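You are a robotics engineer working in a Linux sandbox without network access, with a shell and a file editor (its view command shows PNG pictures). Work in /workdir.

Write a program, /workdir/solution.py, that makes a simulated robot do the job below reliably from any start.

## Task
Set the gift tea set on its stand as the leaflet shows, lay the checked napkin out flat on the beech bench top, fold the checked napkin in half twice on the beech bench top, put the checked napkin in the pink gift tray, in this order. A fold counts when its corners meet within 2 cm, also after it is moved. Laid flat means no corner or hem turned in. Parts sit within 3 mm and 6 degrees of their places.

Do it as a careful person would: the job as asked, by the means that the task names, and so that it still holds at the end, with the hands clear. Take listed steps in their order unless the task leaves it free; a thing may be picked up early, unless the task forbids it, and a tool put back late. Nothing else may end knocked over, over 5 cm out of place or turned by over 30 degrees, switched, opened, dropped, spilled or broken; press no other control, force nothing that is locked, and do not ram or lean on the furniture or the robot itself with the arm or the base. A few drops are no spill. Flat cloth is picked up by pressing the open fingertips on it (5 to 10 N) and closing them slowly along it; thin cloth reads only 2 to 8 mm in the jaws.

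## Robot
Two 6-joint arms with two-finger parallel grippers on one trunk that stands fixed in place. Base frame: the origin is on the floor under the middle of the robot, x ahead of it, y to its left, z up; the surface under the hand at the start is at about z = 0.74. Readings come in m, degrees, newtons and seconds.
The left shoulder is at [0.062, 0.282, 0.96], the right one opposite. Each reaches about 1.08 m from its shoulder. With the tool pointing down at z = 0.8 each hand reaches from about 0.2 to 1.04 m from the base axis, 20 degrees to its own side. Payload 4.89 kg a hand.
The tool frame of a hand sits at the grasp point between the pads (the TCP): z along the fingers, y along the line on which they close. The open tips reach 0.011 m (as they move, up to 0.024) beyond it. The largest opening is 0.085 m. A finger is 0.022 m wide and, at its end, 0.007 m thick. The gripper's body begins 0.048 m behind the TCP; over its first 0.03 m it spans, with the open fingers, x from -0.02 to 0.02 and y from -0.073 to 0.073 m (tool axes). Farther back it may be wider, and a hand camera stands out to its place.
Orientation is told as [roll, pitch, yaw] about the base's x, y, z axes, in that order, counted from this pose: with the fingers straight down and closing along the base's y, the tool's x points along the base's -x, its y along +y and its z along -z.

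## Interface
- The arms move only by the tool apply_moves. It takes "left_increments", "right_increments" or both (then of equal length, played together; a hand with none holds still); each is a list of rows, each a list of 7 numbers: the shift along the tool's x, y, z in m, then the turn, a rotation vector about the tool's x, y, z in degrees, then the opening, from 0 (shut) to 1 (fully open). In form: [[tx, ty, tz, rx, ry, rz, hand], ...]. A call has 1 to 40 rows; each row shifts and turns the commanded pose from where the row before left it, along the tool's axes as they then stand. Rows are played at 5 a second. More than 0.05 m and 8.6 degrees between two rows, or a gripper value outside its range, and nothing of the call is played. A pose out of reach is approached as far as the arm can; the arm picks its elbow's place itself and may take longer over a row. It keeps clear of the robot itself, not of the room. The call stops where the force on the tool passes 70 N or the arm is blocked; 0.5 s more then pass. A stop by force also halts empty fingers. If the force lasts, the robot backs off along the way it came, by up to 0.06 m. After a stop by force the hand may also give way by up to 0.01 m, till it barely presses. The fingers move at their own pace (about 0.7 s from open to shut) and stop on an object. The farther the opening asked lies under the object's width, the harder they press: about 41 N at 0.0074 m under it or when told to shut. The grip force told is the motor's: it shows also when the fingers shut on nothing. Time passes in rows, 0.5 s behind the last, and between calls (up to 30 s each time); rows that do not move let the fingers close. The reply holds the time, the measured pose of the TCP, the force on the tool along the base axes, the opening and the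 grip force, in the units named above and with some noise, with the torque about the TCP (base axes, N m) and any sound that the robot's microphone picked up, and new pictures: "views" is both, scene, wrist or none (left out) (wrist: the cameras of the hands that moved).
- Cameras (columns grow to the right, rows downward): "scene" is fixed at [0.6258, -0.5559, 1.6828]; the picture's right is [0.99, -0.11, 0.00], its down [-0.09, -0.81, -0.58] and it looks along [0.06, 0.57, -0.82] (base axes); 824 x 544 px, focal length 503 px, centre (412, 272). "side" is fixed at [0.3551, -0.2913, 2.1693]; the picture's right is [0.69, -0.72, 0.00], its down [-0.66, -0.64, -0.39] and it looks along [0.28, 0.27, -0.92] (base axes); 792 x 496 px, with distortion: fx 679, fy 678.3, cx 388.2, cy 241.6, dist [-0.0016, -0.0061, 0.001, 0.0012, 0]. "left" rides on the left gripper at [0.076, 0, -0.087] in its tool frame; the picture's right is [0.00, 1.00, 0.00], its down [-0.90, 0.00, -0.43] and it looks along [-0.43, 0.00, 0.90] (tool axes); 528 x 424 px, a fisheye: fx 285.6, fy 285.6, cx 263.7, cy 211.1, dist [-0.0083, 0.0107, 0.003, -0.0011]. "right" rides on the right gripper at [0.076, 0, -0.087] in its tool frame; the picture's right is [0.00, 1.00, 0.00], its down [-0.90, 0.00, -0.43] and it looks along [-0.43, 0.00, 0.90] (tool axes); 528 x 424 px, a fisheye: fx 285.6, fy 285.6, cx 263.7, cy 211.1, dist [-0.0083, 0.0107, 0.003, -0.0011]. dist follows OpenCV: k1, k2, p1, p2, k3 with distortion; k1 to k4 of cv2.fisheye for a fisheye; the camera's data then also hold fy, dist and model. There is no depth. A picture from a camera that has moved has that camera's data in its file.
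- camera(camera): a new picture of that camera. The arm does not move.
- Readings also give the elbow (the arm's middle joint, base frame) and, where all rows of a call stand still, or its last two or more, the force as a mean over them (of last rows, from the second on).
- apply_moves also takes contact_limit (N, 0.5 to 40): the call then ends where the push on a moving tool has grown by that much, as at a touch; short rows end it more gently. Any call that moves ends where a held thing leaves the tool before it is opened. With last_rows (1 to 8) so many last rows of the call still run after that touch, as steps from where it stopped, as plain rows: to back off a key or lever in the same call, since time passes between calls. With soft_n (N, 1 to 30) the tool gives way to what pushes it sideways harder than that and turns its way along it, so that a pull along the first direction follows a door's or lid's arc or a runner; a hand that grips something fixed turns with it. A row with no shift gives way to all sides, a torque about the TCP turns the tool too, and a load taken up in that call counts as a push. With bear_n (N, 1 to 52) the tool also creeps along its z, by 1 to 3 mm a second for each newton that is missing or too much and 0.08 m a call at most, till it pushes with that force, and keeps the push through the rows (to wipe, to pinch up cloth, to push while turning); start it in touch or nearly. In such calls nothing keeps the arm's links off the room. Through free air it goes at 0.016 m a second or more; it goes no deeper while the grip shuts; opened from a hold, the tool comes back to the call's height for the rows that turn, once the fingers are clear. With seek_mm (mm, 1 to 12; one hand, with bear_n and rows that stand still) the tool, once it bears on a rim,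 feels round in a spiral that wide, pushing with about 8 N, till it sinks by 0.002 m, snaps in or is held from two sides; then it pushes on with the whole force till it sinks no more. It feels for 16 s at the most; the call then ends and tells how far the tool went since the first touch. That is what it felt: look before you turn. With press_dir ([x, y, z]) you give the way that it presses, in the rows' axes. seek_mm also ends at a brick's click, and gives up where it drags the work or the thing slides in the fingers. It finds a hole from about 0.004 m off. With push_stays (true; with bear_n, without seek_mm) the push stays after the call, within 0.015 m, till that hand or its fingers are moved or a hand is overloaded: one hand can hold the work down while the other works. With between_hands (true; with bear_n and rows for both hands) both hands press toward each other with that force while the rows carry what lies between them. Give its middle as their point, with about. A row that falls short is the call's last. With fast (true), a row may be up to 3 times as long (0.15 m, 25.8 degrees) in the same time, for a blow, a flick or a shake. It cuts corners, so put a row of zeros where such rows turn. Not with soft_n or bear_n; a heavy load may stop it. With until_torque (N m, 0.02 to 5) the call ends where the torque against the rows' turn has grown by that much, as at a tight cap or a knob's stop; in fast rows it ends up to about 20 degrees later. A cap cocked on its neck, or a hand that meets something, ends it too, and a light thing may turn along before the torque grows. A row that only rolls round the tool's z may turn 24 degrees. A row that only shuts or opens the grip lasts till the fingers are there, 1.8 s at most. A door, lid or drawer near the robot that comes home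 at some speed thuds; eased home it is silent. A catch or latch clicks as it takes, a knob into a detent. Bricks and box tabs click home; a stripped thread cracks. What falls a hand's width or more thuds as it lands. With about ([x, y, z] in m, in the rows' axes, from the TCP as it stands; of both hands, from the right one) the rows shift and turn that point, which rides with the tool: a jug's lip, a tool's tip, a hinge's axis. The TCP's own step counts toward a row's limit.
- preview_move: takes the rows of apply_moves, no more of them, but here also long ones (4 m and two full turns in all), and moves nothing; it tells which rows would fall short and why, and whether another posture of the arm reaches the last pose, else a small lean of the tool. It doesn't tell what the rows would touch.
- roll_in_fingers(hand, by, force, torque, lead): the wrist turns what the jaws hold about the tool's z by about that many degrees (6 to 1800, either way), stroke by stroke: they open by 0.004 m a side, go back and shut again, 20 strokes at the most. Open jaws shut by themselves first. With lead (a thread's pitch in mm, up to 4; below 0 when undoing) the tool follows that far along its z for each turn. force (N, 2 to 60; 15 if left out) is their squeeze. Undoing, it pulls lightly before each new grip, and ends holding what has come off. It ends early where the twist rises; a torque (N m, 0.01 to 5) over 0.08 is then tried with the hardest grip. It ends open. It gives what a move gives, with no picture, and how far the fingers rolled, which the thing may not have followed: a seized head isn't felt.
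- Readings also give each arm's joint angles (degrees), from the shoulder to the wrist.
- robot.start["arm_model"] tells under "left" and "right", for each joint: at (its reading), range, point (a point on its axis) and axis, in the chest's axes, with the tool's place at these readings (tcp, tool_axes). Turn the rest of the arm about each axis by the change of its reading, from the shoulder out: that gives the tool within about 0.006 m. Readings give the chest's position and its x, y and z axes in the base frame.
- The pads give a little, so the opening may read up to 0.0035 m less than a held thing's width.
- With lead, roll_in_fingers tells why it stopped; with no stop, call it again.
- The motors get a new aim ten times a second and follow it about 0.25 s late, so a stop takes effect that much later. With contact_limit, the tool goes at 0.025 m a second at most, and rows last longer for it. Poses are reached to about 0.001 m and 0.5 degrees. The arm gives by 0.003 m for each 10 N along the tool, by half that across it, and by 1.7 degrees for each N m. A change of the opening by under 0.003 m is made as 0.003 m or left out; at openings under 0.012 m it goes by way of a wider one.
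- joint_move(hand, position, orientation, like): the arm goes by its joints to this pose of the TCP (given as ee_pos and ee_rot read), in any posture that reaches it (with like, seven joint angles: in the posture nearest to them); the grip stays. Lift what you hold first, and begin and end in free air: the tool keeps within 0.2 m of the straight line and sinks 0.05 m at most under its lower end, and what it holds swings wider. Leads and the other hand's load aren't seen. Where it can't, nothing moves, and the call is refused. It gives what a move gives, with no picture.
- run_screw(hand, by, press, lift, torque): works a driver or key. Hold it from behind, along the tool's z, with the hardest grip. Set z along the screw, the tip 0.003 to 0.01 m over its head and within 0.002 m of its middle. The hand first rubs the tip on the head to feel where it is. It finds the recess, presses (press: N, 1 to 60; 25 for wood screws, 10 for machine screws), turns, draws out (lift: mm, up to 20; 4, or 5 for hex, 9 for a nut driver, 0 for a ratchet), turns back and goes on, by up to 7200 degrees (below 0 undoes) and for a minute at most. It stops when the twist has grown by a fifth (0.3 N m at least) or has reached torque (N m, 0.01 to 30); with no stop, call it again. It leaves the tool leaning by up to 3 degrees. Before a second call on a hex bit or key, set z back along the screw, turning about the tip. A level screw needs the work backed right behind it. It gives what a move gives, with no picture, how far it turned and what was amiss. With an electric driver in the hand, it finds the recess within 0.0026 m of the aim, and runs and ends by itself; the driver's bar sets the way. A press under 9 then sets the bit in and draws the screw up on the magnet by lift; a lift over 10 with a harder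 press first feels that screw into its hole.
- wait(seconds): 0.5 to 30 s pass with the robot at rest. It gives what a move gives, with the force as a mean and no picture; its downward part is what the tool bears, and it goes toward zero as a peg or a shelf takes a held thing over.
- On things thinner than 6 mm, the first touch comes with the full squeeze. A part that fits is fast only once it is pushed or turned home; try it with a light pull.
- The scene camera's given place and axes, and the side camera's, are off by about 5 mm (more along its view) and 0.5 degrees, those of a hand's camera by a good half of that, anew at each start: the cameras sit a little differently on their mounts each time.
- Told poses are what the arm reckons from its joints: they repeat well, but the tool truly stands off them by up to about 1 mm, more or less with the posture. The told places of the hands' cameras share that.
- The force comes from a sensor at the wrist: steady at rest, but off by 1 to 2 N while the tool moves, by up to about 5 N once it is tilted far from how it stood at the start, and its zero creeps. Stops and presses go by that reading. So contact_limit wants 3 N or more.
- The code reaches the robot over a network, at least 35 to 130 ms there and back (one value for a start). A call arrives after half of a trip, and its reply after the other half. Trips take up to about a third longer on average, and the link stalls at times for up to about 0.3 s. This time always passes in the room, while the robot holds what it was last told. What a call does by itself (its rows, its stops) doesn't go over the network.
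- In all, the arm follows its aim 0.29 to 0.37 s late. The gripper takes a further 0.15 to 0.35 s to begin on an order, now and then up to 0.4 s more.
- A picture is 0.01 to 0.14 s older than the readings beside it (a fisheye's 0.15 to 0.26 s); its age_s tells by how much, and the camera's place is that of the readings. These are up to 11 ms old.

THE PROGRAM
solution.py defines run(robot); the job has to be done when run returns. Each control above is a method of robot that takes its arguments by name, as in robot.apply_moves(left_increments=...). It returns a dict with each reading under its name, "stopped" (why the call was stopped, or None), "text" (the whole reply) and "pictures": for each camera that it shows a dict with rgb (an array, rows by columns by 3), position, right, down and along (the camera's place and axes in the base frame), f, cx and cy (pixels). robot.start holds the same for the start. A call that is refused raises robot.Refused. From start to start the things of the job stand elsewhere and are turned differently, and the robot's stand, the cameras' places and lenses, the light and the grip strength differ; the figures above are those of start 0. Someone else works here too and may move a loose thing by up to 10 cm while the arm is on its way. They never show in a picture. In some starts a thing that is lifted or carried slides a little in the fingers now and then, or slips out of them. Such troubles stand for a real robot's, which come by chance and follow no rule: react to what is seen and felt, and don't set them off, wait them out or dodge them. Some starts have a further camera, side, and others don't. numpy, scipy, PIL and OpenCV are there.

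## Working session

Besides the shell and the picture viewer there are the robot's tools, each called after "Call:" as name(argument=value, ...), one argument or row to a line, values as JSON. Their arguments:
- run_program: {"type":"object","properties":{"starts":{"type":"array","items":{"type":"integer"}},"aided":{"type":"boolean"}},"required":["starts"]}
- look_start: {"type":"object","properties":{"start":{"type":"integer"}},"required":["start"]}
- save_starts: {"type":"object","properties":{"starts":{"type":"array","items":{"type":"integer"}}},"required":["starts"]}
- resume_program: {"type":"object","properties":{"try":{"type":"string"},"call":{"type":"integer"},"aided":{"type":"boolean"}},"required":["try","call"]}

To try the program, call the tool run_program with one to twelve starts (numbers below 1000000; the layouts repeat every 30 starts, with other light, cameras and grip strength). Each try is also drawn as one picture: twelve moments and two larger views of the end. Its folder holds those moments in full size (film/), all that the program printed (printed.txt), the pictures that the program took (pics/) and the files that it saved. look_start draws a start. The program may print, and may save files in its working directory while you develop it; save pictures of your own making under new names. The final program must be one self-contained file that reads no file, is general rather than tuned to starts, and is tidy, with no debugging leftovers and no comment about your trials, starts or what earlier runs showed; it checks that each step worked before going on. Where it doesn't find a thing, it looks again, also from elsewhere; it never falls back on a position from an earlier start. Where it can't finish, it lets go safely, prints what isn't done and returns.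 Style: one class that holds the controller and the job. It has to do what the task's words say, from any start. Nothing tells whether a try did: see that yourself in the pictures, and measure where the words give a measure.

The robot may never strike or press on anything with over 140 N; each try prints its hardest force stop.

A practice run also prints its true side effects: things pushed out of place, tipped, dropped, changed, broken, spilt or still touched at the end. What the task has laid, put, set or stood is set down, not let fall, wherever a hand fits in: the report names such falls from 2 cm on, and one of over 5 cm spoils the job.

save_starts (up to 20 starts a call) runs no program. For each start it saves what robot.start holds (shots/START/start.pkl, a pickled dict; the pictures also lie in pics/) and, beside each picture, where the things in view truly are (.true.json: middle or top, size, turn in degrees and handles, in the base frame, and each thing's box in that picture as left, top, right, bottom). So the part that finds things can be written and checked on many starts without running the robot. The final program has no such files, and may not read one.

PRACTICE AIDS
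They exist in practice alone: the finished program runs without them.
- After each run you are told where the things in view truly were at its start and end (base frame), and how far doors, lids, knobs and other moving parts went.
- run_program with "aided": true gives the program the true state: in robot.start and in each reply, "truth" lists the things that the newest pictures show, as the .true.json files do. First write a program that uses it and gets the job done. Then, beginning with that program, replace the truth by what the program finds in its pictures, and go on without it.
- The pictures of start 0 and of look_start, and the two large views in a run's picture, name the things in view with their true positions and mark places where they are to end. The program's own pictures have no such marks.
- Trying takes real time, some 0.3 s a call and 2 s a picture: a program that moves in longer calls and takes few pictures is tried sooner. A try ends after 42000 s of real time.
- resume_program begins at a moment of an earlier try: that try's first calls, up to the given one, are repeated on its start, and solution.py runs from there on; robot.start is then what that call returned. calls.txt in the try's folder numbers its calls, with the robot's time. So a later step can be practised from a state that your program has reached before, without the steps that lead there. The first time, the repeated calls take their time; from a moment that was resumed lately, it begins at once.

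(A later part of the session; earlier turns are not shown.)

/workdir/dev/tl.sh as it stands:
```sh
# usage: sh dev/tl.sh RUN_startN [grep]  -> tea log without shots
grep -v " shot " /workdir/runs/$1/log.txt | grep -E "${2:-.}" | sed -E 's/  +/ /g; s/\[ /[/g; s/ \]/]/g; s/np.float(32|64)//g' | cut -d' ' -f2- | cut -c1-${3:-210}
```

Call:
run_program(
  starts=[1,2,5,6,9,10,12,13,14,16],
  aided=true,
)

```text
start 1: the program ran to its end; ended at 405 s after 176 calls; force stops 0; side effects: none; picture: runs/043_start1/film.png
truly, at the start (base frame, m): tea set stand middle [0.547, 0.293, 0.747], turned 83.0 degrees; gift teapot middle [0.774, 0.363, 0.777], turned 89.0 degrees; coiled teapot lid middle [0.743, 0.205, 0.759], turned -92.0 degrees; gift teacup middle [0.796, 0.253, 0.757], turned 79.0 degrees; gift teacup middle [0.678, 0.289, 0.764], turned -92.0 degrees; gift teacup middle [0.758, 0.142, 0.764], turned -68.0 degrees; gift teacup middle [0.674, 0.173, 0.764], turned -92.0 degrees; checked napkin middle [0.656, -0.067, 0.753], its own corners [[0.593, -0.111, 0.744], [0.735, -0.103, 0.742], [0.752, -0.059, 0.741], [0.538, 0.009, 0.741]], 37% lying open; beech bench top top [0.83, 0.145, 0.74], turned -90.0 degrees; tray top [0.632, -0.305, 0.744], turned -58.0 degrees; pink gift tray middle [0.632, -0.305, 0.751], turned -58.0 degrees
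truly, at the end (base frame, m): tea set stand middle [0.547, 0.293, 0.747], turned 83.0 degrees; gift teapot middle [0.524, 0.3, 0.774], turned 83.0 degrees; coiled teapot lid middle [0.524, 0.296, 0.8], turned -50.0 degrees; gift teacup middle [0.582, 0.314, 0.761], turned 84.0 degrees; gift teacup middle [0.576, 0.266, 0.761], turned 81.0 degrees; gift teacup middle [0.588, 0.362, 0.761], turned 83.0 degrees; gift teacup middle [0.57, 0.219, 0.761], turned 82.0 degrees; checked napkin middle [0.656, -0.067, 0.753], its own corners [[0.593, -0.111, 0.744], [0.735, -0.103, 0.742], [0.752, -0.059, 0.741], [0.538, 0.009, 0.741]], 37% lying open; beech bench top top [0.83, 0.145, 0.74], turned -90.0 degrees; tray top [0.632, -0.305, 0.744], turned -58.0 degrees; pink gift tray middle [0.632, -0.305, 0.751], turned -58.0 degrees; board of tea things middle [0.713, 0.258, 0.746], turned -92.0 degrees

start 2: the program ran to its end; ended at 536 s after 263 calls; force stops 0; side effects: none; picture: runs/043_start2/film.png
truly, at the start (base frame, m): tea set stand middle [0.374, 0.34, 0.747], turned 99.0 degrees; gift teapot middle [0.643, 0.269, 0.777], turned -91.0 degrees; coiled teapot lid middle [0.614, 0.198, 0.759], turned -86.0 degrees; gift teacup middle [0.528, 0.294, 0.764], turned 89.0 degrees; gift teacup middle [0.592, 0.355, 0.764], turned -99.0 degrees; gift teacup middle [0.544, 0.217, 0.764], turned -86.0 degrees; gift teacup middle [0.569, 0.121, 0.758], turned 29.0 degrees; checked napkin middle [0.611, -0.058, 0.757], its own corners [[0.561, -0.061, 0.741], [0.651, -0.089, 0.741], [0.717, -0.043, 0.741], [0.518, 0.034, 0.741]], 31% lying open; beech bench top top [0.68, 0.145, 0.74], turned -90.0 degrees; tray top [0.445, -0.334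, 0.744], turned -85.0 degrees; board of tea things middle [0.578, 0.248, 0.746], turned -86.0 degrees; pink gift tray middle [0.445, -0.334, 0.751], turned -85.0 degrees; tea set leaflet middle [0.867, 0.093, 0.873], turned -80.0 degrees
truly, at the end (base frame, m): tea set stand middle [0.374, 0.34, 0.747], turned 99.0 degrees; gift teapot middle [0.35, 0.342, 0.774], turned 99.0 degrees; coiled teapot lid middle [0.35, 0.338, 0.8], turned 15.0 degrees; gift teacup middle [0.416, 0.274, 0.761], turned 99.0 degrees; gift teacup middle [0.402, 0.37, 0.761], turned 99.0 degrees; gift teacup middle [0.409, 0.323, 0.761], turned 99.0 degrees; gift teacup middle [0.395, 0.417, 0.761], turned 99.0 degrees; checked napkin middle [0.611, -0.058, 0.757], its own corners [[0.561, -0.061, 0.741], [0.651, -0.089, 0.741], [0.717, -0.043, 0.741], [0.518, 0.034, 0.741]], 31% lying open; beech bench top top [0.68, 0.145, 0.74], turned -90.0 degrees; tray top [0.445, -0.334, 0.744], turned -85.0 degrees; pink gift tray middle [0.445, -0.334, 0.751], turned -85.0 degrees; board of tea things middle [0.578, 0.248, 0.746], turned -86.0 degrees

start 5: the program ran to its end; ended at 556 s after 276 calls; force stops 0; side effects: none; picture: runs/043_start5/film.png
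truly, at the start (base frame, m): tea set stand middle [0.555, 0.318, 0.747], turned 87.0 degrees; gift teapot middle [0.745, 0.33, 0.777], turned -89.0 degrees; coiled teapot lid middle [0.747, 0.245, 0.759], turned -89.0 degrees; gift teacup middle [0.758, 0.402, 0.764], turned 76.0 degrees; gift teacup middle [0.674, 0.195, 0.764], turned 164.0 degrees; gift teacup middle [0.82, 0.197, 0.753], turned -83.0 degrees; gift teacup middle [0.657, 0.271, 0.764], turned 132.0 degrees; checked napkin middle [0.707, 0.057, 0.757], its own corners [[0.641, 0.071, 0.741], [0.734, 0.02, 0.746], [0.813, 0.009, 0.741], [0.649, 0.175, 0.741]], 32% lying open; beech bench top top [0.83, 0.195, 0.74], turned -90.0 degrees; tray top [0.643, -0.186, 0.744], turned -101.0 degrees; board of tea things middle [0.714, 0.296, 0.746], turned -89.0 degrees; pink gift tray middle [0.643, -0.186, 0.751], turned -101.0 degrees
truly, at the end (base frame, m): tea set stand middle [0.555, 0.318, 0.747], turned 87.0 degrees; gift teapot middle [0.531, 0.324, 0.774], turned 87.0 degrees; coiled teapot lid middle [0.53, 0.319, 0.8], turned -16.0 degrees; gift teacup middle [0.587, 0.342, 0.761], turned 90.0 degrees; gift teacup middle [0.585, 0.294, 0.761], turned 84.0 degrees; gift teacup middle [0.59, 0.39, 0.761], turned 87.0 degrees; gift teacup middle [0.583, 0.245, 0.761], turned 87.0 degrees; checked napkin middle [0.707, 0.057, 0.757], its own corners [[0.641, 0.071, 0.741], [0.734, 0.02, 0.746], [0.813, 0.009, 0.741], [0.649, 0.175, 0.741]], 32% lying open; beech bench top top [0.83, 0.195, 0.74], turned -90.0 degrees; tray top [0.643, -0.186, 0.744], turned -101.0 degrees; board of tea things middle [0.714, 0.296, 0.746], turned -89.0 degrees; pink gift tray middle [0.643, -0.186, 0.751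], turned -101.0 degrees

start 6: the program ran to its end; ended at 408 s after 199 calls; force stops 0; side effects: none; picture: runs/043_start6/film.png
truly, at the start (base frame, m): tea set stand middle [0.449, 0.228, 0.747], turned -83.0 degrees; gift teapot middle [0.669, 0.306, 0.777], turned 25.0 degrees; coiled teapot lid middle [0.652, 0.243, 0.759], turned -90.0 degrees; gift teacup middle [0.679, 0.387, 0.764], turned 22.0 degrees; gift teacup middle [0.612, 0.398, 0.764], turned 37.0 degrees; gift teacup middle [0.584, 0.267, 0.764], turned -90.0 degrees; gift teacup middle [0.676, 0.182, 0.764], turned 152.0 degrees; checked napkin middle [0.623, 0.036, 0.759], its own corners [[0.548, 0.037, 0.741], [0.649, -0.01, 0.748], [0.777, 0.048, 0.741], [0.561, 0.136, 0.741]], 32% lying open; beech bench top top [0.73, 0.195, 0.74], turned -90.0 degrees; tray top [0.484, -0.244, 0.744], turned -76.0 degrees; pink gift tray middle [0.484, -0.244, 0.751], turned -76.0 degrees; board of tea things middle [0.62, 0.295, 0.746], turned -90.0 degrees
truly, at the end (base frame, m): tea set stand middle [0.449, 0.228, 0.747], turned -83.0 degrees; gift teapot middle [0.474, 0.226, 0.774], turned -83.0 degrees; coiled teapot lid middle [0.473, 0.231, 0.8], turned -171.0 degrees; gift teacup middle [0.425, 0.151, 0.761], turned -84.0 degrees; gift teacup middle [0.414, 0.247, 0.761], turned -85.0 degrees; gift teacup middle [0.409, 0.294, 0.761], turned -84.0 degrees; gift teacup middle [0.42, 0.198, 0.761], turned -83.0 degrees; checked napkin middle [0.623, 0.036, 0.759], its own corners [[0.548, 0.037, 0.741], [0.649, -0.01, 0.748], [0.777, 0.048, 0.741], [0.561, 0.136, 0.741]], 32% lying open; beech bench top top [0.73, 0.195, 0.74], turned -90.0 degrees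; tray top [0.484, -0.244, 0.744], turned -76.0 degrees; pink gift tray middle [0.484, -0.244, 0.751], turned -76.0 degrees; board of tea things middle [0.62, 0.295, 0.746], turned -90.0 degrees

start 9: the program ran to its end; ended at 374 s after 176 calls; force stops 0; side effects: none; picture: runs/043_start9/film.png
truly, at the start (base frame, m): tea set stand middle [0.433, 0.153, 0.747], turned 115.0 degrees; gift teapot middle [0.682, 0.272, 0.777], turned 20.0 degrees; coiled teapot lid middle [0.652, 0.143, 0.759], turned -90.0 degrees; gift teacup middle [0.555, 0.306, 0.764], turned -30.0 degrees; gift teacup middle [0.584, 0.225, 0.764], turned -90.0 degrees; gift teacup middle [0.584, 0.167, 0.764], turned -90.0 degrees; gift teacup middle [0.618, 0.065, 0.757], turned 177.0 degrees; checked napkin middle [0.648, -0.046, 0.759], its own corners [[0.584, -0.036, 0.741], [0.679, -0.082, 0.75], [0.748, -0.087, 0.741], [0.585, 0.063, 0.741]], 29% lying open; beech bench top top [0.73, 0.095, 0.74], turned -90.0 degrees; tray top [0.523, -0.307, 0.744], turned -82.0 degrees; board of tea things middle [0.62, 0.195, 0.746], turned -90.0 degrees; pink gift tray middle [0.523, -0.307, 0.751], turned -82.0 degrees; tea set leaflet middle [0.954, 0.068, 0.873], turned -94.0 degrees
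truly, at the end (base frame, m): tea set stand middle [0.433, 0.153, 0.747], turned 115.0 degrees; gift teapot middle [0.409, 0.148, 0.774], turned 115.0 degrees; coiled teapot lid middle [0.411, 0.144, 0.8], turned 28.0 degrees; gift teacup middle [0.452, 0.189, 0.761], turned 116.0 degrees; gift teacup middle [0.471, 0.145, 0.761], turned 112.0 degrees; gift teacup middle [0.492, 0.102, 0.761], turned 113.0 degrees; gift teacup middle [0.431, 0.233, 0.761], turned 113.0 degrees; checked napkin middle [0.648, -0.046, 0.759], its own corners [[0.584, -0.036, 0.741], [0.679, -0.082, 0.75], [0.748, -0.087, 0.741], [0.585, 0.063, 0.741]], 29% lying open; beech bench top top [0.73, 0.095, 0.74], turned -90.0 degrees; tray top [0.523, -0.307, 0.744], turned -82.0 degrees; pink gift tray middle [0.523, -0.307, 0.751], turned -82.0 degrees; board of tea things middle [0.62, 0.195, 0.746], turned -90.0 degrees

start 10: the program ran to its end; ended at 448 s after 217 calls; force stops 0; side effects: none; picture: runs/043_start10/film.png
truly, at the start (base frame, m): tea set stand middle [0.451, 0.258, 0.747], turned -87.0 degrees; gift teapot middle [0.583, 0.314, 0.777], turned -1.0 degrees; coiled teapot lid middle [0.655, 0.184, 0.759], turned -87.0 degrees; gift teacup middle [0.667, 0.13, 0.764], turned 126.0 degrees; gift teacup middle [0.654, 0.352, 0.764], turned 75.0 degrees; gift teacup middle [0.539, 0.202, 0.757], turned -61.0 degrees; gift teacup middle [0.722, 0.238, 0.752], turned 105.0 degrees; checked napkin middle [0.605, -0.021, 0.757], its own corners [[0.552, -0.023, 0.742], [0.643, -0.092, 0.742], [0.718, -0.012, 0.741], [0.515, 0.076, 0.741]], 33% lying open; beech bench top top [0.73, 0.145, 0.74], turned -90.0 degrees; tray top [0.493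, -0.258, 0.744], turned -90.0 degrees; board of tea things middle [0.62, 0.234, 0.746], turned -87.0 degrees; pink gift tray middle [0.493, -0.258, 0.751], turned -90.0 degrees; tea set leaflet middle [0.958, 0.188, 0.873], turned -75.0 degrees
truly, at the end (base frame, m): tea set stand middle [0.451, 0.258, 0.747], turned -87.0 degrees; gift teapot middle [0.476, 0.254, 0.774], turned -85.0 degrees; coiled teapot lid middle [0.476, 0.259, 0.8], turned -173.0 degrees; gift teacup middle [0.42, 0.231, 0.761], turned -86.0 degrees; gift teacup middle [0.418, 0.279, 0.761], turned -87.0 degrees; gift teacup middle [0.415, 0.327, 0.761], turned -88.0 degrees; gift teacup middle [0.423, 0.182, 0.761], turned -87.0 degrees; checked napkin middle [0.605, -0.021, 0.757], its own corners [[0.552, -0.023, 0.742], [0.643, -0.092, 0.742], [0.718, -0.012, 0.741], [0.515, 0.076, 0.741]], 33% lying open; beech bench top top [0.73, 0.145, 0.74], turned -90.0 degrees; tray top [0.493, -0.258, 0.744], turned -90.0 degrees; pink gift tray middle [0.493, -0.258, 0.751], turned -90.0 degrees; board of tea things middle [0.62, 0.234, 0.746], turned -87.0 degrees

start 12: the program ran to its end; ended at 466 s after 217 calls; force stops 0; side effects: none; picture: runs/043_start12/film.png
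truly, at the start (base frame, m): tea set stand middle [0.547, 0.147, 0.747], turned -104.0 degrees; gift teapot middle [0.753, 0.351, 0.777], turned 124.0 degrees; coiled teapot lid middle [0.752, 0.193, 0.759], turned -90.0 degrees; gift teacup middle [0.803, 0.241, 0.757], turned -79.0 degrees; gift teacup middle [0.758, 0.135, 0.764], turned 138.0 degrees; gift teacup middle [0.728, 0.274, 0.764], turned -120.0 degrees; gift teacup middle [0.692, 0.166, 0.764], turned 8.0 degrees; checked napkin middle [0.677, -0.032, 0.755], its own corners [[0.608, -0.026, 0.741], [0.711, -0.066, 0.745], [0.758, -0.066, 0.741], [0.616, 0.077, 0.741]], 30% lying open; beech bench top top [0.83, 0.145, 0.74], turned -90.0 degrees; tray top [0.601, -0.352, 0.744], turned -88.0 degrees; pink gift tray middle [0.601, -0.352, 0.751], turned -88.0 degrees
truly, at the end (base frame, m): tea set stand middle [0.547, 0.147, 0.747], turned -104.0 degrees; gift teapot middle [0.569, 0.137, 0.774], turned -105.0 degrees; coiled teapot lid middle [0.57, 0.141, 0.8], turned 164.0 degrees; gift teacup middle [0.497, 0.084, 0.761], turned -103.0 degrees; gift teacup middle [0.509, 0.131, 0.761], turned -102.0 degrees; gift teacup middle [0.521, 0.177, 0.761], turned -104.0 degrees; gift teacup middle [0.534, 0.224, 0.761], turned -104.0 degrees; checked napkin middle [0.677, -0.032, 0.755], its own corners [[0.608, -0.026, 0.741], [0.711, -0.066, 0.745], [0.758, -0.066, 0.741], [0.616, 0.077, 0.741]], 30% lying open; beech bench top top [0.83, 0.145, 0.74], turned -90.0 degrees; tray top [0.601, -0.352, 0.744], turned -88.0 degrees; pink gift tray middle [0.601, -0.352, 0.751], turned -88.0 degrees; board of tea things middle [0.72, 0.245, 0.746], turned -90.0 degrees

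start 13: the program ran to its end; ended at 523 s after 240 calls; force stops 0; side effects: none; picture: runs/043_start13/film.png
truly, at the start (base frame, m): tea set stand middle [0.565, 0.292, 0.747], turned -94.0 degrees; gift teapot middle [0.672, 0.179, 0.777], turned 79.0 degrees; coiled teapot lid middle [0.754, 0.228, 0.759], turned -94.0 degrees; gift teacup middle [0.738, 0.177, 0.764], turned 163.0 degrees; gift teacup middle [0.725, 0.318, 0.764], turned 24.0 degrees; gift teacup middle [0.648, 0.375, 0.758], turned -58.0 degrees; gift teacup middle [0.721, 0.396, 0.764], turned 40.0 degrees; checked napkin middle [0.717, -0.012, 0.759], its own corners [[0.619, -0.032, 0.741], [0.752, -0.046, 0.742], [0.805, -0.031, 0.741], [0.642, 0.077, 0.741]], 30% lying open; beech bench top top [0.83, 0.195, 0.74], turned -90.0 degrees; tray top [0.587, -0.202, 0.744], turned -95.0 degrees; pink gift tray middle [0.587, -0.202, 0.751], turned -95.0 degrees; board of tea things middle [0.725, 0.282, 0.746], turned -94.0 degrees
truly, at the end (base frame, m): tea set stand middle [0.565, 0.292, 0.747], turned -94.0 degrees; gift teapot middle [0.589, 0.285, 0.774], turned -94.0 degrees; coiled teapot lid middle [0.59, 0.29, 0.8], turned 162.0 degrees; gift teacup middle [0.529, 0.221, 0.761], turned -95.0 degrees; gift teacup middle [0.535, 0.317, 0.761], turned -92.0 degrees; gift teacup middle [0.537, 0.365, 0.761], turned -93.0 degrees; gift teacup middle [0.532, 0.269, 0.761], turned -94.0 degrees; checked napkin middle [0.717, -0.012, 0.759], its own corners [[0.619, -0.032, 0.741], [0.752, -0.046, 0.742], [0.805, -0.031, 0.741], [0.642, 0.077, 0.741]], 30% lying open; beech bench top top [0.83, 0.195, 0.74], turned -90.0 degrees; tray top [0.587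, -0.202, 0.744], turned -95.0 degrees; pink gift tray middle [0.587, -0.202, 0.751], turned -95.0 degrees; board of tea things middle [0.725, 0.282, 0.746], turned -94.0 degrees

start 14: the program ran to its end; ended at 611 s after 299 calls; force stops 0; side effects: none; picture: runs/043_start14/film.png
truly, at the start (base frame, m): tea set stand middle [0.451, 0.361, 0.747], turned -94.0 degrees; gift teapot middle [0.616, 0.373, 0.777], turned -64.0 degrees; coiled teapot lid middle [0.652, 0.293, 0.759], turned -90.0 degrees; gift teacup middle [0.558, 0.474, 0.756], turned 46.0 degrees; gift teacup middle [0.672, 0.244, 0.764], turned 33.0 degrees; gift teacup middle [0.538, 0.298, 0.758], turned -44.0 degrees; gift teacup middle [0.638, 0.474, 0.756], turned 50.0 degrees; checked napkin middle [0.566, 0.039, 0.757], its own corners [[0.507, 0.049, 0.741], [0.598, 0.01, 0.743], [0.658, 0.002, 0.741], [0.49, 0.145, 0.741]], 32% lying open; beech bench top top [0.73, 0.245, 0.74], turned -90.0 degrees; tray top [0.541, -0.222, 0.744], turned -89.0 degrees; pink gift tray middle [0.541, -0.222, 0.751], turned -89.0 degrees; board of tea things middle [0.62, 0.345, 0.746], turned -90.0 degrees
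truly, at the end (base frame, m): tea set stand middle [0.451, 0.361, 0.747], turned -94.0 degrees; gift teapot middle [0.474, 0.355, 0.774], turned -94.0 degrees; coiled teapot lid middle [0.474, 0.36, 0.8], turned 143.0 degrees; gift teacup middle [0.423, 0.434, 0.761], turned -94.0 degrees; gift teacup middle [0.414, 0.29, 0.761], turned -94.0 degrees; gift teacup middle [0.421, 0.386, 0.761], turned -97.0 degrees; gift teacup middle [0.418, 0.338, 0.761], turned -91.0 degrees; checked napkin middle [0.566, 0.039, 0.757], its own corners [[0.507, 0.049, 0.741], [0.598, 0.01, 0.743], [0.658, 0.002, 0.741], [0.49, 0.145, 0.741]], 32% lying open; beech bench top top [0.73, 0.245, 0.74], turned -90.0 degrees; tray top [0.541, -0.222, 0.744], turned -89.0 degrees; board of tea things middle [0.62, 0.345, 0.746], turned -90.0 degrees; pink gift tray middle [0.541, -0.222, 0.751], turned -89.0 degrees

start 16: the program ran to its end; ended at 654 s after 318 calls; force stops 0; side effects: none; picture: runs/043_start16/film.png
truly, at the start (base frame, m): tea set stand middle [0.399, 0.324, 0.747], turned -88.0 degrees; gift teapot middle [0.614, 0.462, 0.777], turned 117.0 degrees; coiled teapot lid middle [0.602, 0.293, 0.759], turned -90.0 degrees; gift teacup middle [0.584, 0.338, 0.764], turned -24.0 degrees; gift teacup middle [0.622, 0.202, 0.752], turned 9.0 degrees; gift teacup middle [0.488, 0.369, 0.758], turned -50.0 degrees; gift teacup middle [0.486, 0.228, 0.756], turned 150.0 degrees; checked napkin middle [0.603, 0.081, 0.758], its own corners [[0.526, 0.101, 0.747], [0.627, 0.052, 0.747], [0.699, 0.033, 0.741], [0.562, 0.191, 0.741]], 28% lying open; beech bench top top [0.68, 0.245, 0.74], turned -90.0 degrees; tray top [0.458, -0.135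, 0.744], turned -114.0 degrees; board of tea things middle [0.57, 0.345, 0.746], turned -90.0 degrees; tea set leaflet middle [0.849, 0.24, 0.873], turned -79.0 degrees; pink gift tray middle [0.458, -0.135, 0.751], turned -114.0 degrees
truly, at the end (base frame, m): tea set stand middle [0.399, 0.324, 0.747], turned -88.0 degrees; gift teapot middle [0.423, 0.321, 0.774], turned -86.0 degrees; coiled teapot lid middle [0.423, 0.325, 0.8], turned 165.0 degrees; gift teacup middle [0.368, 0.298, 0.761], turned -85.0 degrees; gift teacup middle [0.369, 0.251, 0.761], turned -88.0 degrees; gift teacup middle [0.364, 0.394, 0.761], turned -88.0 degrees; gift teacup middle [0.367, 0.347, 0.761], turned -88.0 degrees; checked napkin middle [0.603, 0.081, 0.758], its own corners [[0.526, 0.101, 0.747], [0.627, 0.052, 0.747], [0.699, 0.033, 0.741], [0.562, 0.191, 0.741]], 28% lying open; beech bench top top [0.68, 0.245, 0.74], turned -90.0 degrees; tray top [0.458, -0.135, 0.744], turned -114.0 degrees; board of tea things middle [0.57, 0.345, 0.746], turned -90.0 degrees; pink gift tray middle [0.458, -0.135, 0.751], turned -114.0 degrees
```

```bash
cd /workdir; for s in 1 2 5 6 9 10 12 13 14 16; do echo "== $s"; sh dev/tl.sh 043_start$s 'TROUBLE|Traceback|Error' 110;  sh dev/tl.sh 043_start$s ' plan [plc]| off ' | awk '$2=="plan"{printf "%s:%s/%s ",$3,$4,$10} $2=="off"{if($3==last && 0) ; printf "(%s %.0f) ",$3,$7}' | cut -c1-420; echo; done
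```

```text
== 1
(0 6) pot:0.6/True (0 1) (1 1) lid:5.3/True (1 1) (2 175) cup:0.6/True (2 1) (3 174) cup:0.7/True (3 2) (4 46) cup:3.5/True (4 2) (5 150) cup:0.6/True (5 2) (0 0) (1 1) (2 2) (3 2) (4 3) (5 2) 

== 2
#129 TROUBLE a move was stopped: stopped in row 20 (left hand): the held thing left the tool; the commanded po
(0 170) pot:0.6/True (0 0) (1 1) lid:5.3/True (1 0) (2 9) cup:0.6/True (2 1) (3 176) cup:0.6/True (3 1) (4 164) cup:0.7/True (4 114) cup:14.0/False (4 53) cup:0.7/True (4 4) cup:0.7/True (4 2) (5 74) cup:2.1/True (5 6) cup:0.6/True (5 1) (0 0) (1 0) (2 2) (3 3) (4 3) (5 2) 

== 5
(0 176) pot:0.6/True (0 1) (1 0) lid:5.3/True (1 1) (2 45) cup:0.6/True (2 2) (3 77) cup:0.7/True (3 5) cup:0.7/True (3 4) cup:0.7/True (3 3) (4 11) cup:0.7/True (4 3) cup:0.7/True (4 3) (5 177) cup:22.2/False (5 106) cup:16.1/False (5 21) cup:0.6/True (5 1) (0 1) (1 1) (2 3) (3 4) (4 3) (5 2) 

== 6
#151 TROUBLE the cup has moved
(0 108) pot:0.6/True (0 1) (1 1) lid:5.3/True (1 0) (2 6) cup:0.6/True (2 0) (3 121) cup:0.7/True (3 3) (4 124) cup:0.7/True (4 1) (5 105) cup:0.6/True (5 110) cup:0.6/True (5 1) (0 1) (1 1) (2 1) (3 2) (4 1) (5 1) 

== 9
(0 95) pot:0.6/True (0 1) (1 1) lid:5.3/True (1 1) (2 156) cup:0.6/True (2 2) (3 155) cup:0.6/True (3 2) (4 144) cup:0.7/True (4 1) (5 69) cup:4.4/True (5 1) (0 1) (1 1) (2 2) (3 2) (4 2) (5 2) 

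== 10
(0 86) pot:0.6/True (0 2) (1 1) lid:5.3/True (1 1) (2 50) cup:1.8/True (2 10) cup:0.6/True (2 0) (3 162) cup:0.6/True (3 1) (4 147) cup:0.6/True (4 1) (5 157) cup:14.4/False (5 165) cup:0.6/True (5 1) (0 2) (1 0) (2 1) (3 1) (4 1) (5 0) 

== 12
#19 TROUBLE the pot is not where it was
(0 132) pot:0.6/True (0 0) (1 1) lid:5.3/True (1 1) (2 112) cup:0.6/True (2 3) cup:0.6/True (2 2) (3 15) cup:0.7/True (3 2) (4 117) cup:0.7/True (4 2) (5 55) cup:2.6/True (5 2) (0 1) (1 1) (2 1) (3 2) (4 3) (5 3) 

== 13
#45 TROUBLE the lid is not where it was
#138 TROUBLE the cup is not where it was
(0 173) pot:0.6/True (0 1) (1 1) lid:5.4/True (1 1) (2 57) cup:2.4/True (2 3) cup:0.6/True (2 1) (3 117) cup:0.6/True (3 2) (4 132) cup:0.6/True (4 1) (5 104) cup:0.6/True (5 1) (0 1) (1 0) (2 0) (3 3) (4 1) (5 2) 

== 14
#21 TROUBLE the pot has moved
(0 29) pot:0.6/True (0 30) pot:0.6/True (0 0) (1 1) lid:5.2/True (1 0) (2 151) cup:1.7/True (2 3) cup:0.6/True (2 1) (3 71) cup:1.9/True (3 4) cup:0.7/True (3 4) cup:0.7/True (3 3) cup:0.7/True (3 3) (4 153) cup:1.7/True (4 12) cup:0.7/True (4 3) (5 127) cup:0.6/True (5 1) (0 0) (1 1) (2 1) (3 3) (4 3) (5 1) 

== 16
(0 155) pot:0.6/True (0 2) (1 0) lid:5.9/True (1 1) (2 60) cup:1.8/True (2 5) cup:0.6/True (2 1) (3 118) cup:1.7/True (3 2) (4 65) cup:0.7/True (4 11) cup:0.7/True (4 7) cup:0.7/True (4 10) cup:0.7/True (4 8) cup:0.7/True (4 7) cup:0.7/True (4 4) (5 120) cup:15.7/False (5 76) cup:0.6/True (5 1) (0 3) (1 2) (2 1) (3 1) (4 4) (5 2) 
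```

```bash
cd /workdir && sed -n 300,505p src/f_cloth.py; cat dev/f_cloth_arcfold.txt | sed -n '/def fold_arc/,$p' | head -190
```

```text
                stations = [{"right": pose} for pose in stations]
                if self.carriable(stations) and self.route({"right": above}, BENCH + 0.08):
                    self.log('draw',spot['tip'],spot['quality'],taut,bearing)
                    self.pinch({"right": (spot, axes)})
                    self.follow(stations, 0.03)
                    self.napkin = goal + [0, 0.17, 0]
                    return (moved, end), twist @ hem
        raise Trouble("the napkin is out of reach")

    def spread_by_second(self, grip, hem):
        """With one corner in the right hand: the left takes the corner that trails behind it, and both spread the napkin."""
        held, choices = grip[0]["tip"] + GATHER * grip[0]["inward"], []
        for spot in self.spots(self.see_napkin(["left"], 0.38, whole=False)):
            chord = level(held - spot["point"])
            leg = min(spot["hems"], key=lambda leg: angle(leg, chord))
            if 0.17 < np.linalg.norm(chord) < 0.31:
                choices.append((spot["quality"] - 10 * abs(np.linalg.norm(chord) - 0.27) - angle(leg, chord) / 60, spot, leg))
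        for rank, spot, leg in sorted(choices, key=lambda choice: -choice[0])[:4]:
            for axes in self.pinch_ways("left", spot):
                plan = self.plan_spread({"left": (spot, axes), "right": grip}, {"left": leg, "right": hem})
                if plan and self.route({"left": self.pinch_poses(spot, axes)[0]}, BENCH + 0.08):
                    self.log('second',rank,spot['tip'],spot['quality'])
                    self.pinch({"left": (spot, axes)})
                    self.spread(*plan)
                    return
        raise Trouble("no second corner is in reach")

    def settle(self, corner, inward, turned=0.0):
        """Strokes a curled corner outward with the open fingers, then bends its crease back with half a pinch."""
        opening, ways = 0.034 / JAWS, []
        for hand, side, lean in itertools.product(SIDE, (1, -1), (0, 20, -20)):
            axes = tool(side * np.cross(UP, inward), np.cross(UP, inward), lean)
            poses = [self.touching(level(corner + (0.017 + d) * inward, BENCH + z), axes, opening)
                     for d, z in ((0.03 + 2 * turned, 0.04), (0.03 + 2 * turned, 0.005), (0.01, 0.005))]
            if all(reach(hand, *pose) for pose in poses) and self.clear({hand: poses[2]}, opening):
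                ways.append((self.effort(hand, poses[0]) + 5 * abs(lean), hand, poses))
        if not ways:
            raise Trouble("a corner of the napkin is out of reach")
        _, hand, poses = min(ways, key=lambda way: way[0])
        self.travel({hand: poses[0]}, opening, BENCH + 0.05)
        self.go(hand, self.to(*poses[1], rows=3), self.to(*poses[2]), step=0.008)
        self.go(hand, self.to(rows=5), self.to(self.pose(hand)[0] + 0.0055 * inward, opening=opening - 0.011 / JAWS, rows=2),
                self.to(rows=3), bear_n=7)
        self.go(hand, self.to(self.pose(hand)[0] + 0.04 * UP, rows=4))

    def settle_corners(self, shape, which):
        points = shape["points"]
        for i in which:
            self.settle(points[i], self.corner_of(points, i)["inward"], min(shape["lack"][i], 0.04))

    @staticmethod
    def corner_of(points, i):
        return {"tip": points[i], "inward": unit(unit(points[i - 1] - points[i]) + unit(points[(i + 1) % 4] - points[i]))}

    def lay_out(self, attempts=16):
        """Gets the napkin to lie flat, and returns its four corners."""
        strokes, stalled, best, lack = 0, 0, 0.0, 1.0
        for attempt in range(attempts):
            try:
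                view = self.see_napkin()
                shape, slack = self.quadrangle(view), 0.0005 * attempt
                self.log('area',round(view['area']/0.09,3),shape and (shape['lack'],round(shape['bay'],4),shape['sides']))
                if (shape and shape["bay"] < 0.008 + slack and np.abs(shape["sides"] - NAPKIN).max() < 0.011 + slack
                        and shape["lack"].max() < 0.042):
                    curled = shape["lack"] > 0.014 + slack * (strokes > 1)
                    if strokes == 0:
                        curled |= shape["points"][:, 0] > shape["points"][:, 0].mean()
                    if not curled.any():
                        return shape["points"]
                    if strokes == 0 or strokes < 3 and shape["lack"].max() < max(0.022, lack - 0.005):
                        strokes, lack = strokes + 1, shape["lack"].max()
                        self.settle_corners(shape, np.flatnonzero(curled))
                        continue
                strokes, stalled, best = 0, 0 if view["area"] > best else stalled + 1, max(best, 1.1 * view["area"])
                spots, crumpled = self.spots(view), view["area"] < 0.06
                pairs = self.hem_pairs(view, spots)
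                likely = [pair for pair in pairs if not crumpled or pair[0] > 0.1 + 0.5 * stalled]
                if not self.spread_by_pair(likely, crumpled or stalled % 2 == 0):
                    leads = [min((a, a["hems"][0]), (b, b["hems"][1]), key=lambda lead: lead[0]["tip"][1]) for rank, a, b, _ in pairs[:3] if rank > -0.3]
                    leads += [(spot, hem) for spot in spots for hem in spot["hems"]]
                    self.spread_by_second(*self.draw_out(leads[stalled % 4:], view))
            except Trouble as trouble:
                self.log('TROUBLE',trouble,self.reading['stopped'],self.reading['text'][-200:])
                self.put_down()
        raise Trouble("the napkin could not be laid flat")

    def make_room(self):
        """Chooses the strip of bench for the napkin and slides the tray out of it."""
        ends = [place[0][1] - np.abs(turn(UP, place[1])[1, :2]) @ size[:2] for place, size in ((self.stand, STAND), (self.board, BOARD))]
        self.lane = min(ends[0] - 0.235, ends[1] - 0.22, 0.0)
        self.slide_tray(np.array([self.front + 0.565, self.right_edge + 0.135, BENCH]), 0.0)

    # ------------------------------------------------------------------ folding the napkin

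    def drape(self, grips, inward, length, goal, ahead, run=1.0):
        """Stations that lift the cloth by these pinches (hand -> point, axes) till it hangs, and draw it down to the goal.

        The cloth reaches by length from the pinches, now in the direction inward, in the end against ahead."""
        middle = np.mean([point for point, _ in grips.values()], 0)
        twist = turn(UP, bearing_of(-ahead) - bearing_of(inward))
        steps = [(middle + d * length * inward, z, np.eye(3)) for d, z in ((0, 0.3), (0.3, 0.8), (0.8, 1.5))]
        steps += [(goal - run * d * length * ahead, z, twist)
                  for d, z in ((1.5, 1.5), (1.5, 1.1), (1.15, 0.92), (0.8, 0.72), (0.45, 0.42), (0.15, 0.1), (0, 0))]
        return [{hand: self.touching(level(place + turned @ (point - middle), BENCH + 0.008 + z * length), turned @ axes)
                 for hand, (point, axes) in grips.items()} for place, z, turned in steps]

    def leave(self, station, ahead):
        """Opens the hands that have laid the cloth down, with the rear fingers staying, and lifts them off it."""
        self.move({hand: [self.to(p + 0.012 * ahead, opening=0.03 / JAWS, rows=3), self.to(rows=3),
                          self.to(p + 0.012 * ahead + 0.07 * UP, rows=4)] for hand, (p, _) in station.items()})

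    def plan_fold(self, points, edges, insets):
        """Poses astride a line across the napkin from the middle of one of these edges, the stations that
        lift it by that line and lay it down doubled, and the way the fold then faces; or None."""
        options, centre = [], np.array([self.front + 0.21, self.lane - 0.01, BENCH])
        for edge, way, hands in itertools.product(edges, (1, -1), (("left", "right"), ("right", "left"))):
            a, b, c, d = np.roll(points, -edge, 0)
            line = unit(c + d - a - b)
            spots = ((a + b) / 2 + insets[0] * line, (c + d) / 2 - insets[1] * line)
            length = (np.linalg.norm(b - a) + np.linalg.norm(d - c)) / 4 - RIDGE / 2
            inward = way * np.cross(UP, line)
            square = 90 * np.round(bearing_of(-inward) / 90)
            for leans, sides in itertools.product(itertools.product((0, 12, 22, 30), repeat=2), itertools.product((1, -1), repeat=2)):
                grips = {hand: (spot, tool(side * out, out, lean))
                         for hand, spot, out, lean, side in zip(hands, spots, (-line, line), leans, sides)}
                cost = max(leans) + 0.3 * sum(leans) + 25 * abs(line[1]) * (len(edges) > 1) + 3 * np.sign(inward @ [1, -1, 0])
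                options += [(cost + 40 * bool(quarter), grips, inward, length, heading(square + quarter)) for quarter in (0, 90, -90)]
        for _, grips, inward, length, ahead in sorted(options, key=lambda option: option[0]):
            down = {hand: self.touching(level(spot, BENCH + 0.005), axes, RIDGE / JAWS) for hand, (spot, axes) in grips.items()}
            if self.free(down) and self.clear(down, RIDGE / JAWS):
                stations = self.drape(grips, inward, length, centre + (length - RIDGE / 2) / 2 * ahead, ahead)
                if all(map(self.clear, stations)) and self.carriable([down, *stations]):
                    return down, stations, ahead
        return None

    def lies_at(self, points, pictures):
        """Whether the pictures show the napkin still lying between these corners."""
        image, seen, places = self.plan_view(pictures, points.min(0) - 0.04, points.max(0) + 0.04, 0.002)
        blue, green, _ = tones(image)
        outside = np.max([(places - a) @ unit(np.cross(b - a, UP)) for a, b in zip(points, np.roll(points, -1, 0))], 0)
        on_bench = seen & (places[..., 0] > self.front) & (box_gap(places, self.stand, STAND) > 0.02)
        wrong = np.where((blue > 0.27) & (green > -0.15), (outside > 0.008) & (outside < 0.03), outside < -0.008)
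        self.log('wrong',(wrong & on_bench).sum())
        return grown(wrong & on_bench, -1).sum() < 100

    def see_folded(self, spine, sides):
        """The corners of the folded napkin, those of the edge that faces spine first; checks its shape and side lengths."""
        shape = self.quadrangle(self.see_napkin())
        self.log('folded',shape)
        if shape:
            first = np.argmax((shape["points"] + np.roll(shape["points"], -1, 0)) @ spine)
            errors = np.roll(shape["sides"], -first) - np.tile(sides, 2)
            if np.abs(errors).max() < 0.012 and shape["bay"] < 0.009 and shape["lack"].max() < 0.02:
                return np.roll(shape["points"], -first, 0)
        raise Trouble("the napkin's edges do not meet")

    def fold(self, points, first):
        """Folds the napkin in half: pinches a ridge across its middle, lifts it by that and lays it down doubled."""
        plan = self.plan_fold(points, *(((0, 1), (0.028, 0.028)) if first else ((0,), (0.02, 0.042))))
        if plan is None:
            raise Trouble("the arms do not reach for the fold")
        down, stations, ahead = plan
        self.travel({hand: (p + 0.07 * UP, axes) for hand, (p, axes) in down.items()}, RIDGE / JAWS, BENCH + 0.07)
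        if not self.lies_at(points, [self.shoot(hand) for hand in SIDE]):
            raise Trouble("the napkin is not where it was seen")
        self.move({hand: [self.to(p + 0.02 * UP), self.to(p, rows=2)] for hand, (p, _) in down.items()}, 0.03)
        self.gather({hand: np.zeros(3) for hand in SIDE}, 7)
        self.follow(stations[:5], 0.02)
        self.follow(stations[5:], 0.015)
        self.leave(stations[-1], ahead)
        self.nap('released')
        self.napkin = np.mean([p for p, _ in stations[-1].values()], 0)
        return self.see_folded(ahead, (NAPKIN if first else NAPKIN / 2, NAPKIN / 2))

    def fetch_tray(self, points):
        """Slides the tray as near to its own place as the napkin with these corners lets it."""
        border = np.linspace(points, np.roll(points, 1, 0), 12).reshape(-1, 3)
        aside = np.array([self.tray_home[0][0], self.right_edge + 0.125, BENCH])
        middles = np.vstack([np.linspace(self.tray_home[0], aside, 6)[1:], np.linspace(aside, self.tray[0], 20)])
        for place in [self.tray_home] + [(middle, 0.0) for middle in middles]:
            way = zip(np.linspace(self.tray[0], place[0], 15), np.linspace(self.tray[1], place[1], 15))
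            if all(box_gap(border, station, TRAY).min() > 0.03 for station in way):
                self.slide_tray(*place)
                break

    def load_tray(self, points):
        """Lifts the folded napkin by the middle of its first edge and lays it into the tray, open edge first."""
        middle, inward = (points[0] + points[1]) / 2, unit(np.cross(UP, points[1] - points[0]))
        depth = 2 * (points.mean(0) - middle) @ inward
        spot, plans = {"tip": middle, "inward": inward}, []
        self.park("left")
        for axes, quarter in itertools.product(self.pinch_ways("right", spot, (0,)), range(4)):
            ahead = heading(self.tray[1] + 90 * quarter)
            stations = self.drape({"right": (middle + GATHER * inward, axes)}, inward, depth - GATHER,
                                  self.tray[0] + (depth / 2 - GATHER + 0.006) * ahead, ahead, 0.88)
            if self.carriable(stations):
                plans.append((angle(inward, -ahead), axes, ahead, stations))
        if not plans:
            raise Trouble("the arm does not reach from the napkin to the tray")
        _, axes, ahead, stations = min(plans, key=lambda plan: plan[0])
        self.pinch({"right": (spot, axes)})
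        self.follow(stations[:5], 0.02)
        self.follow(stations[5:], 0.015)
        self.leave(stations[-1], ahead)
        self.napkin = self.tray[0]
        return ahead
    def fold_arc(self, hand, spot, axes, target, end):
        """Poses that carry a pinched corner over in an arc; the part in the fingers unrolls onto the target."""
        a, b = spot["tip"] + GATHER * spot["inward"], target["tip"] + self.LANDING * target["inward"]
        arc = np.radians(np.linspace(0, 180, 9)[1:])
        turned = between(hand, self.pinch_poses(spot, axes)[2], self.touching(b, end), np.minimum(arc / 2.7, 1))
        return [self.touching(level(a + (b - a) * (1 - np.cos(t)) / 2, BENCH + 0.008 + 0.32 * np.linalg.norm(b - a) * np.sin(t)), pose[1])
                for t, pose in zip(arc, turned)]

    def landing_ways(self, hand, target, outer):
        """Costs and poses of a hand that leans out over the target corner with that finger (1 or -1) below."""
        out, point = -target["inward"], level(target["tip"] + self.LANDING * target["inward"], BENCH + 0.008)
        ways = [(2 * (45 - lean) + abs(tilt), self.touching(point, turn(out, tilt) @ tool(outer * np.cross(UP, out), out, lean)))
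                for lean in (45, 32, 20) for tilt in (0, 15, -15, 30, -30)]
        return [(cost, pose) for cost, pose in ways
                if all(reach(hand, *station[hand]) and self.clear(station) for station in [{hand: pose}, *self.release({hand: pose})])]

    def plan_fold(self, points, edge):
        """Cost, grips and stations that carry the corners of that edge over onto the opposite ones; or None."""
        moves = [(self.corner_of(points, a), self.corner_of(points, b % 4)) for a, b in ((edge, edge + 3), ((edge + 1) % 4, edge + 2))]
        plans = []
        for order, fingers in itertools.product((moves, moves[::-1]), itertools.product((1, -1), repeat=2)):
            starts, ends = [], []
            for hand, (spot, target), finger in zip(SIDE, order, fingers):
                starts.append([(angle(axes[:, 2], -UP), self.pinch_poses(spot, axes)[1])
                               for axes in self.pinch_ways(hand, spot, (0, 15, -15, 30, -30)) if finger * axes[:, 1] @ spot["inward"] > 0])
                ends.append(self.landing_ways(hand, target, finger))
            pairs = [sorted(((a[0] + b[0], {"left": a[1], "right": b[1]}) for a, b in itertools.product(*ways)), key=lambda pair: pair[0])
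                     for ways in (starts, ends)]
            pairs = [(pair for pair in pairs[0] if self.free(pair[1])),
                     (pair for pair in pairs[1] if all(map(self.free, [pair[1], *self.release(pair[1])])))]
            pairs = [list(itertools.islice(ways, 5)) for ways in pairs]
            plans += [(a[0] + b[0], order, a[1], b[1]) for a, b in itertools.product(*pairs)]
        for cost, order, start, end in sorted(plans, key=lambda plan: plan[0]):
            grips = {hand: (spot, start[hand][1]) for hand, (spot, _) in zip(SIDE, order)}
            arcs = [self.fold_arc(hand, *grips[hand], target, end[hand][1]) for hand, (_, target) in zip(SIDE, order)]
            stations = [dict(zip(SIDE, pair)) for pair in zip(*arcs)]
            if (all(abs(turns(hand, start[hand], end[hand])[1]) < 150 for hand in SIDE)
                    and self.carriable([start, *stations, *self.release(stations[-1]), stations[3]])):
                return cost, grips, stations
        return None

    @staticmethod
    def halved(points, edge):
        """The corners after a fold of that edge."""
        points = points.copy()
        for a, b in ((edge, edge + 3), ((edge + 1) % 4, edge + 2)):
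            points[a] = (points[a] + points[b % 4]) / 2
        return points

    def choose_folds(self, points):
        """The edge to fold first so that the arms have it easiest with both folds, or None."""
        costs = {}
        for edge in range(4):
            first = self.plan_fold(points, edge)
            seconds = [self.plan_fold(self.halved(points, edge), (edge + k) % 4) for k in (1, 3)] if first else []
            if any(seconds):
                costs[edge] = first[0] + min(second[0] for second in seconds if second)
        self.log('costs',costs)
        return min(costs, key=costs.get, default=None)

    def fold(self, points, edges):
        """Folds the handiest of these edges onto the opposite one and returns it."""
        plans = [(plan, edge) for edge in edges for plan in [self.plan_fold(points, edge)] if plan]
        if not plans:
            raise Trouble("the arms do not reach for the fold")
        (_, grips, stations), edge = min(plans, key=lambda entry: entry[0][0])
        self.pinch(grips, exact=True)
        self.follow(stations, 0.02)
        self.let_go(stations[-1], stations[3])
        self.napkin = self.halved(points, edge).mean(0)
        return edge

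    LANDING = 0.032

    def fetch_tray(self, points):
        """Slides the tray as near to its own place as the napkin with these corners lets it."""
        border = np.linspace(points, np.roll(points, 1, 0), 12).reshape(-1, 3)
        aside = np.array([self.tray_home[0][0], self.right_edge + 0.125, BENCH])
        middles = np.vstack([np.linspace(self.tray_home[0], aside, 6)[1:], np.linspace(aside, self.tray[0], 20)])
        for place in [self.tray_home] + [(middle, 0.0) for middle in middles]:
            way = zip(np.linspace(self.tray[0], place[0], 15), np.linspace(self.tray[1], place[1], 15))
            if all(box_gap(border, station, TRAY).min() > 0.03 for station in way):
                self.slide_tray(*place)
                break

    def load_tray(self, points, spine):
        """Lifts the folded napkin by the middle of that edge and lays it into the tray, open edge first."""
        middle = (points[spine] + points[(spine + 1) % 4]) / 2
        inward = unit(np.cross(UP, points[(spine + 1) % 4] - points[spine]))
        depth = 2 * (points.mean(0) - middle) @ inward
        spot, length, plans = {"tip": middle, "inward": inward}, depth - GATHER, []
        for axes, quarter in itertools.product(self.pinch_ways("right", spot, (0,)), range(4)):
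            ahead = heading(self.tray[1] + 90 * quarter)
            end = tool(np.sign(axes[:, 0] @ np.cross(UP, inward)) * np.cross(UP, ahead))
            start, goal = middle + GATHER * inward, self.tray[0] + (GATHER - depth / 2) * ahead
            stations = [self.touching(level(start + d * length * inward, BENCH + z * length), axes)
                        for d, z in ((0, 0.15), (0.15, 0.55), (0.45, 0.9), (0.7, 1.7))]
            stations += [self.touching(level(goal + d * length * ahead, BENCH + 0.008 + z * length), end)
                         for d, z in ((0.95, 1.7), (0.95, 1.05), (0.6, 0.7), (0.3, 0.3), (0.1, 0.05), (0, 0))]
            stations = [{"right": pose} for pose in stations]
            if self.carriable(stations):
                plans.append((angle(inward, ahead), axes, ahead, stations))
        if not plans:
            raise Trouble("the arm does not reach from the napkin to the tray")
        _, axes, ahead, stations = min(plans, key=lambda plan: plan[0])
        self.park("left")
        self.pinch({"right": (spot, axes)})
        self.follow(stations, 0.02)
        p = self.pose("right")[0] - 0.02 * ahead
        self.go("right", self.to(p, opening=0.04 / JAWS, rows=4), self.to(rows=3), self.to(p + 0.06 * UP, rows=4))
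        self.napkin = self.tray[0]
```

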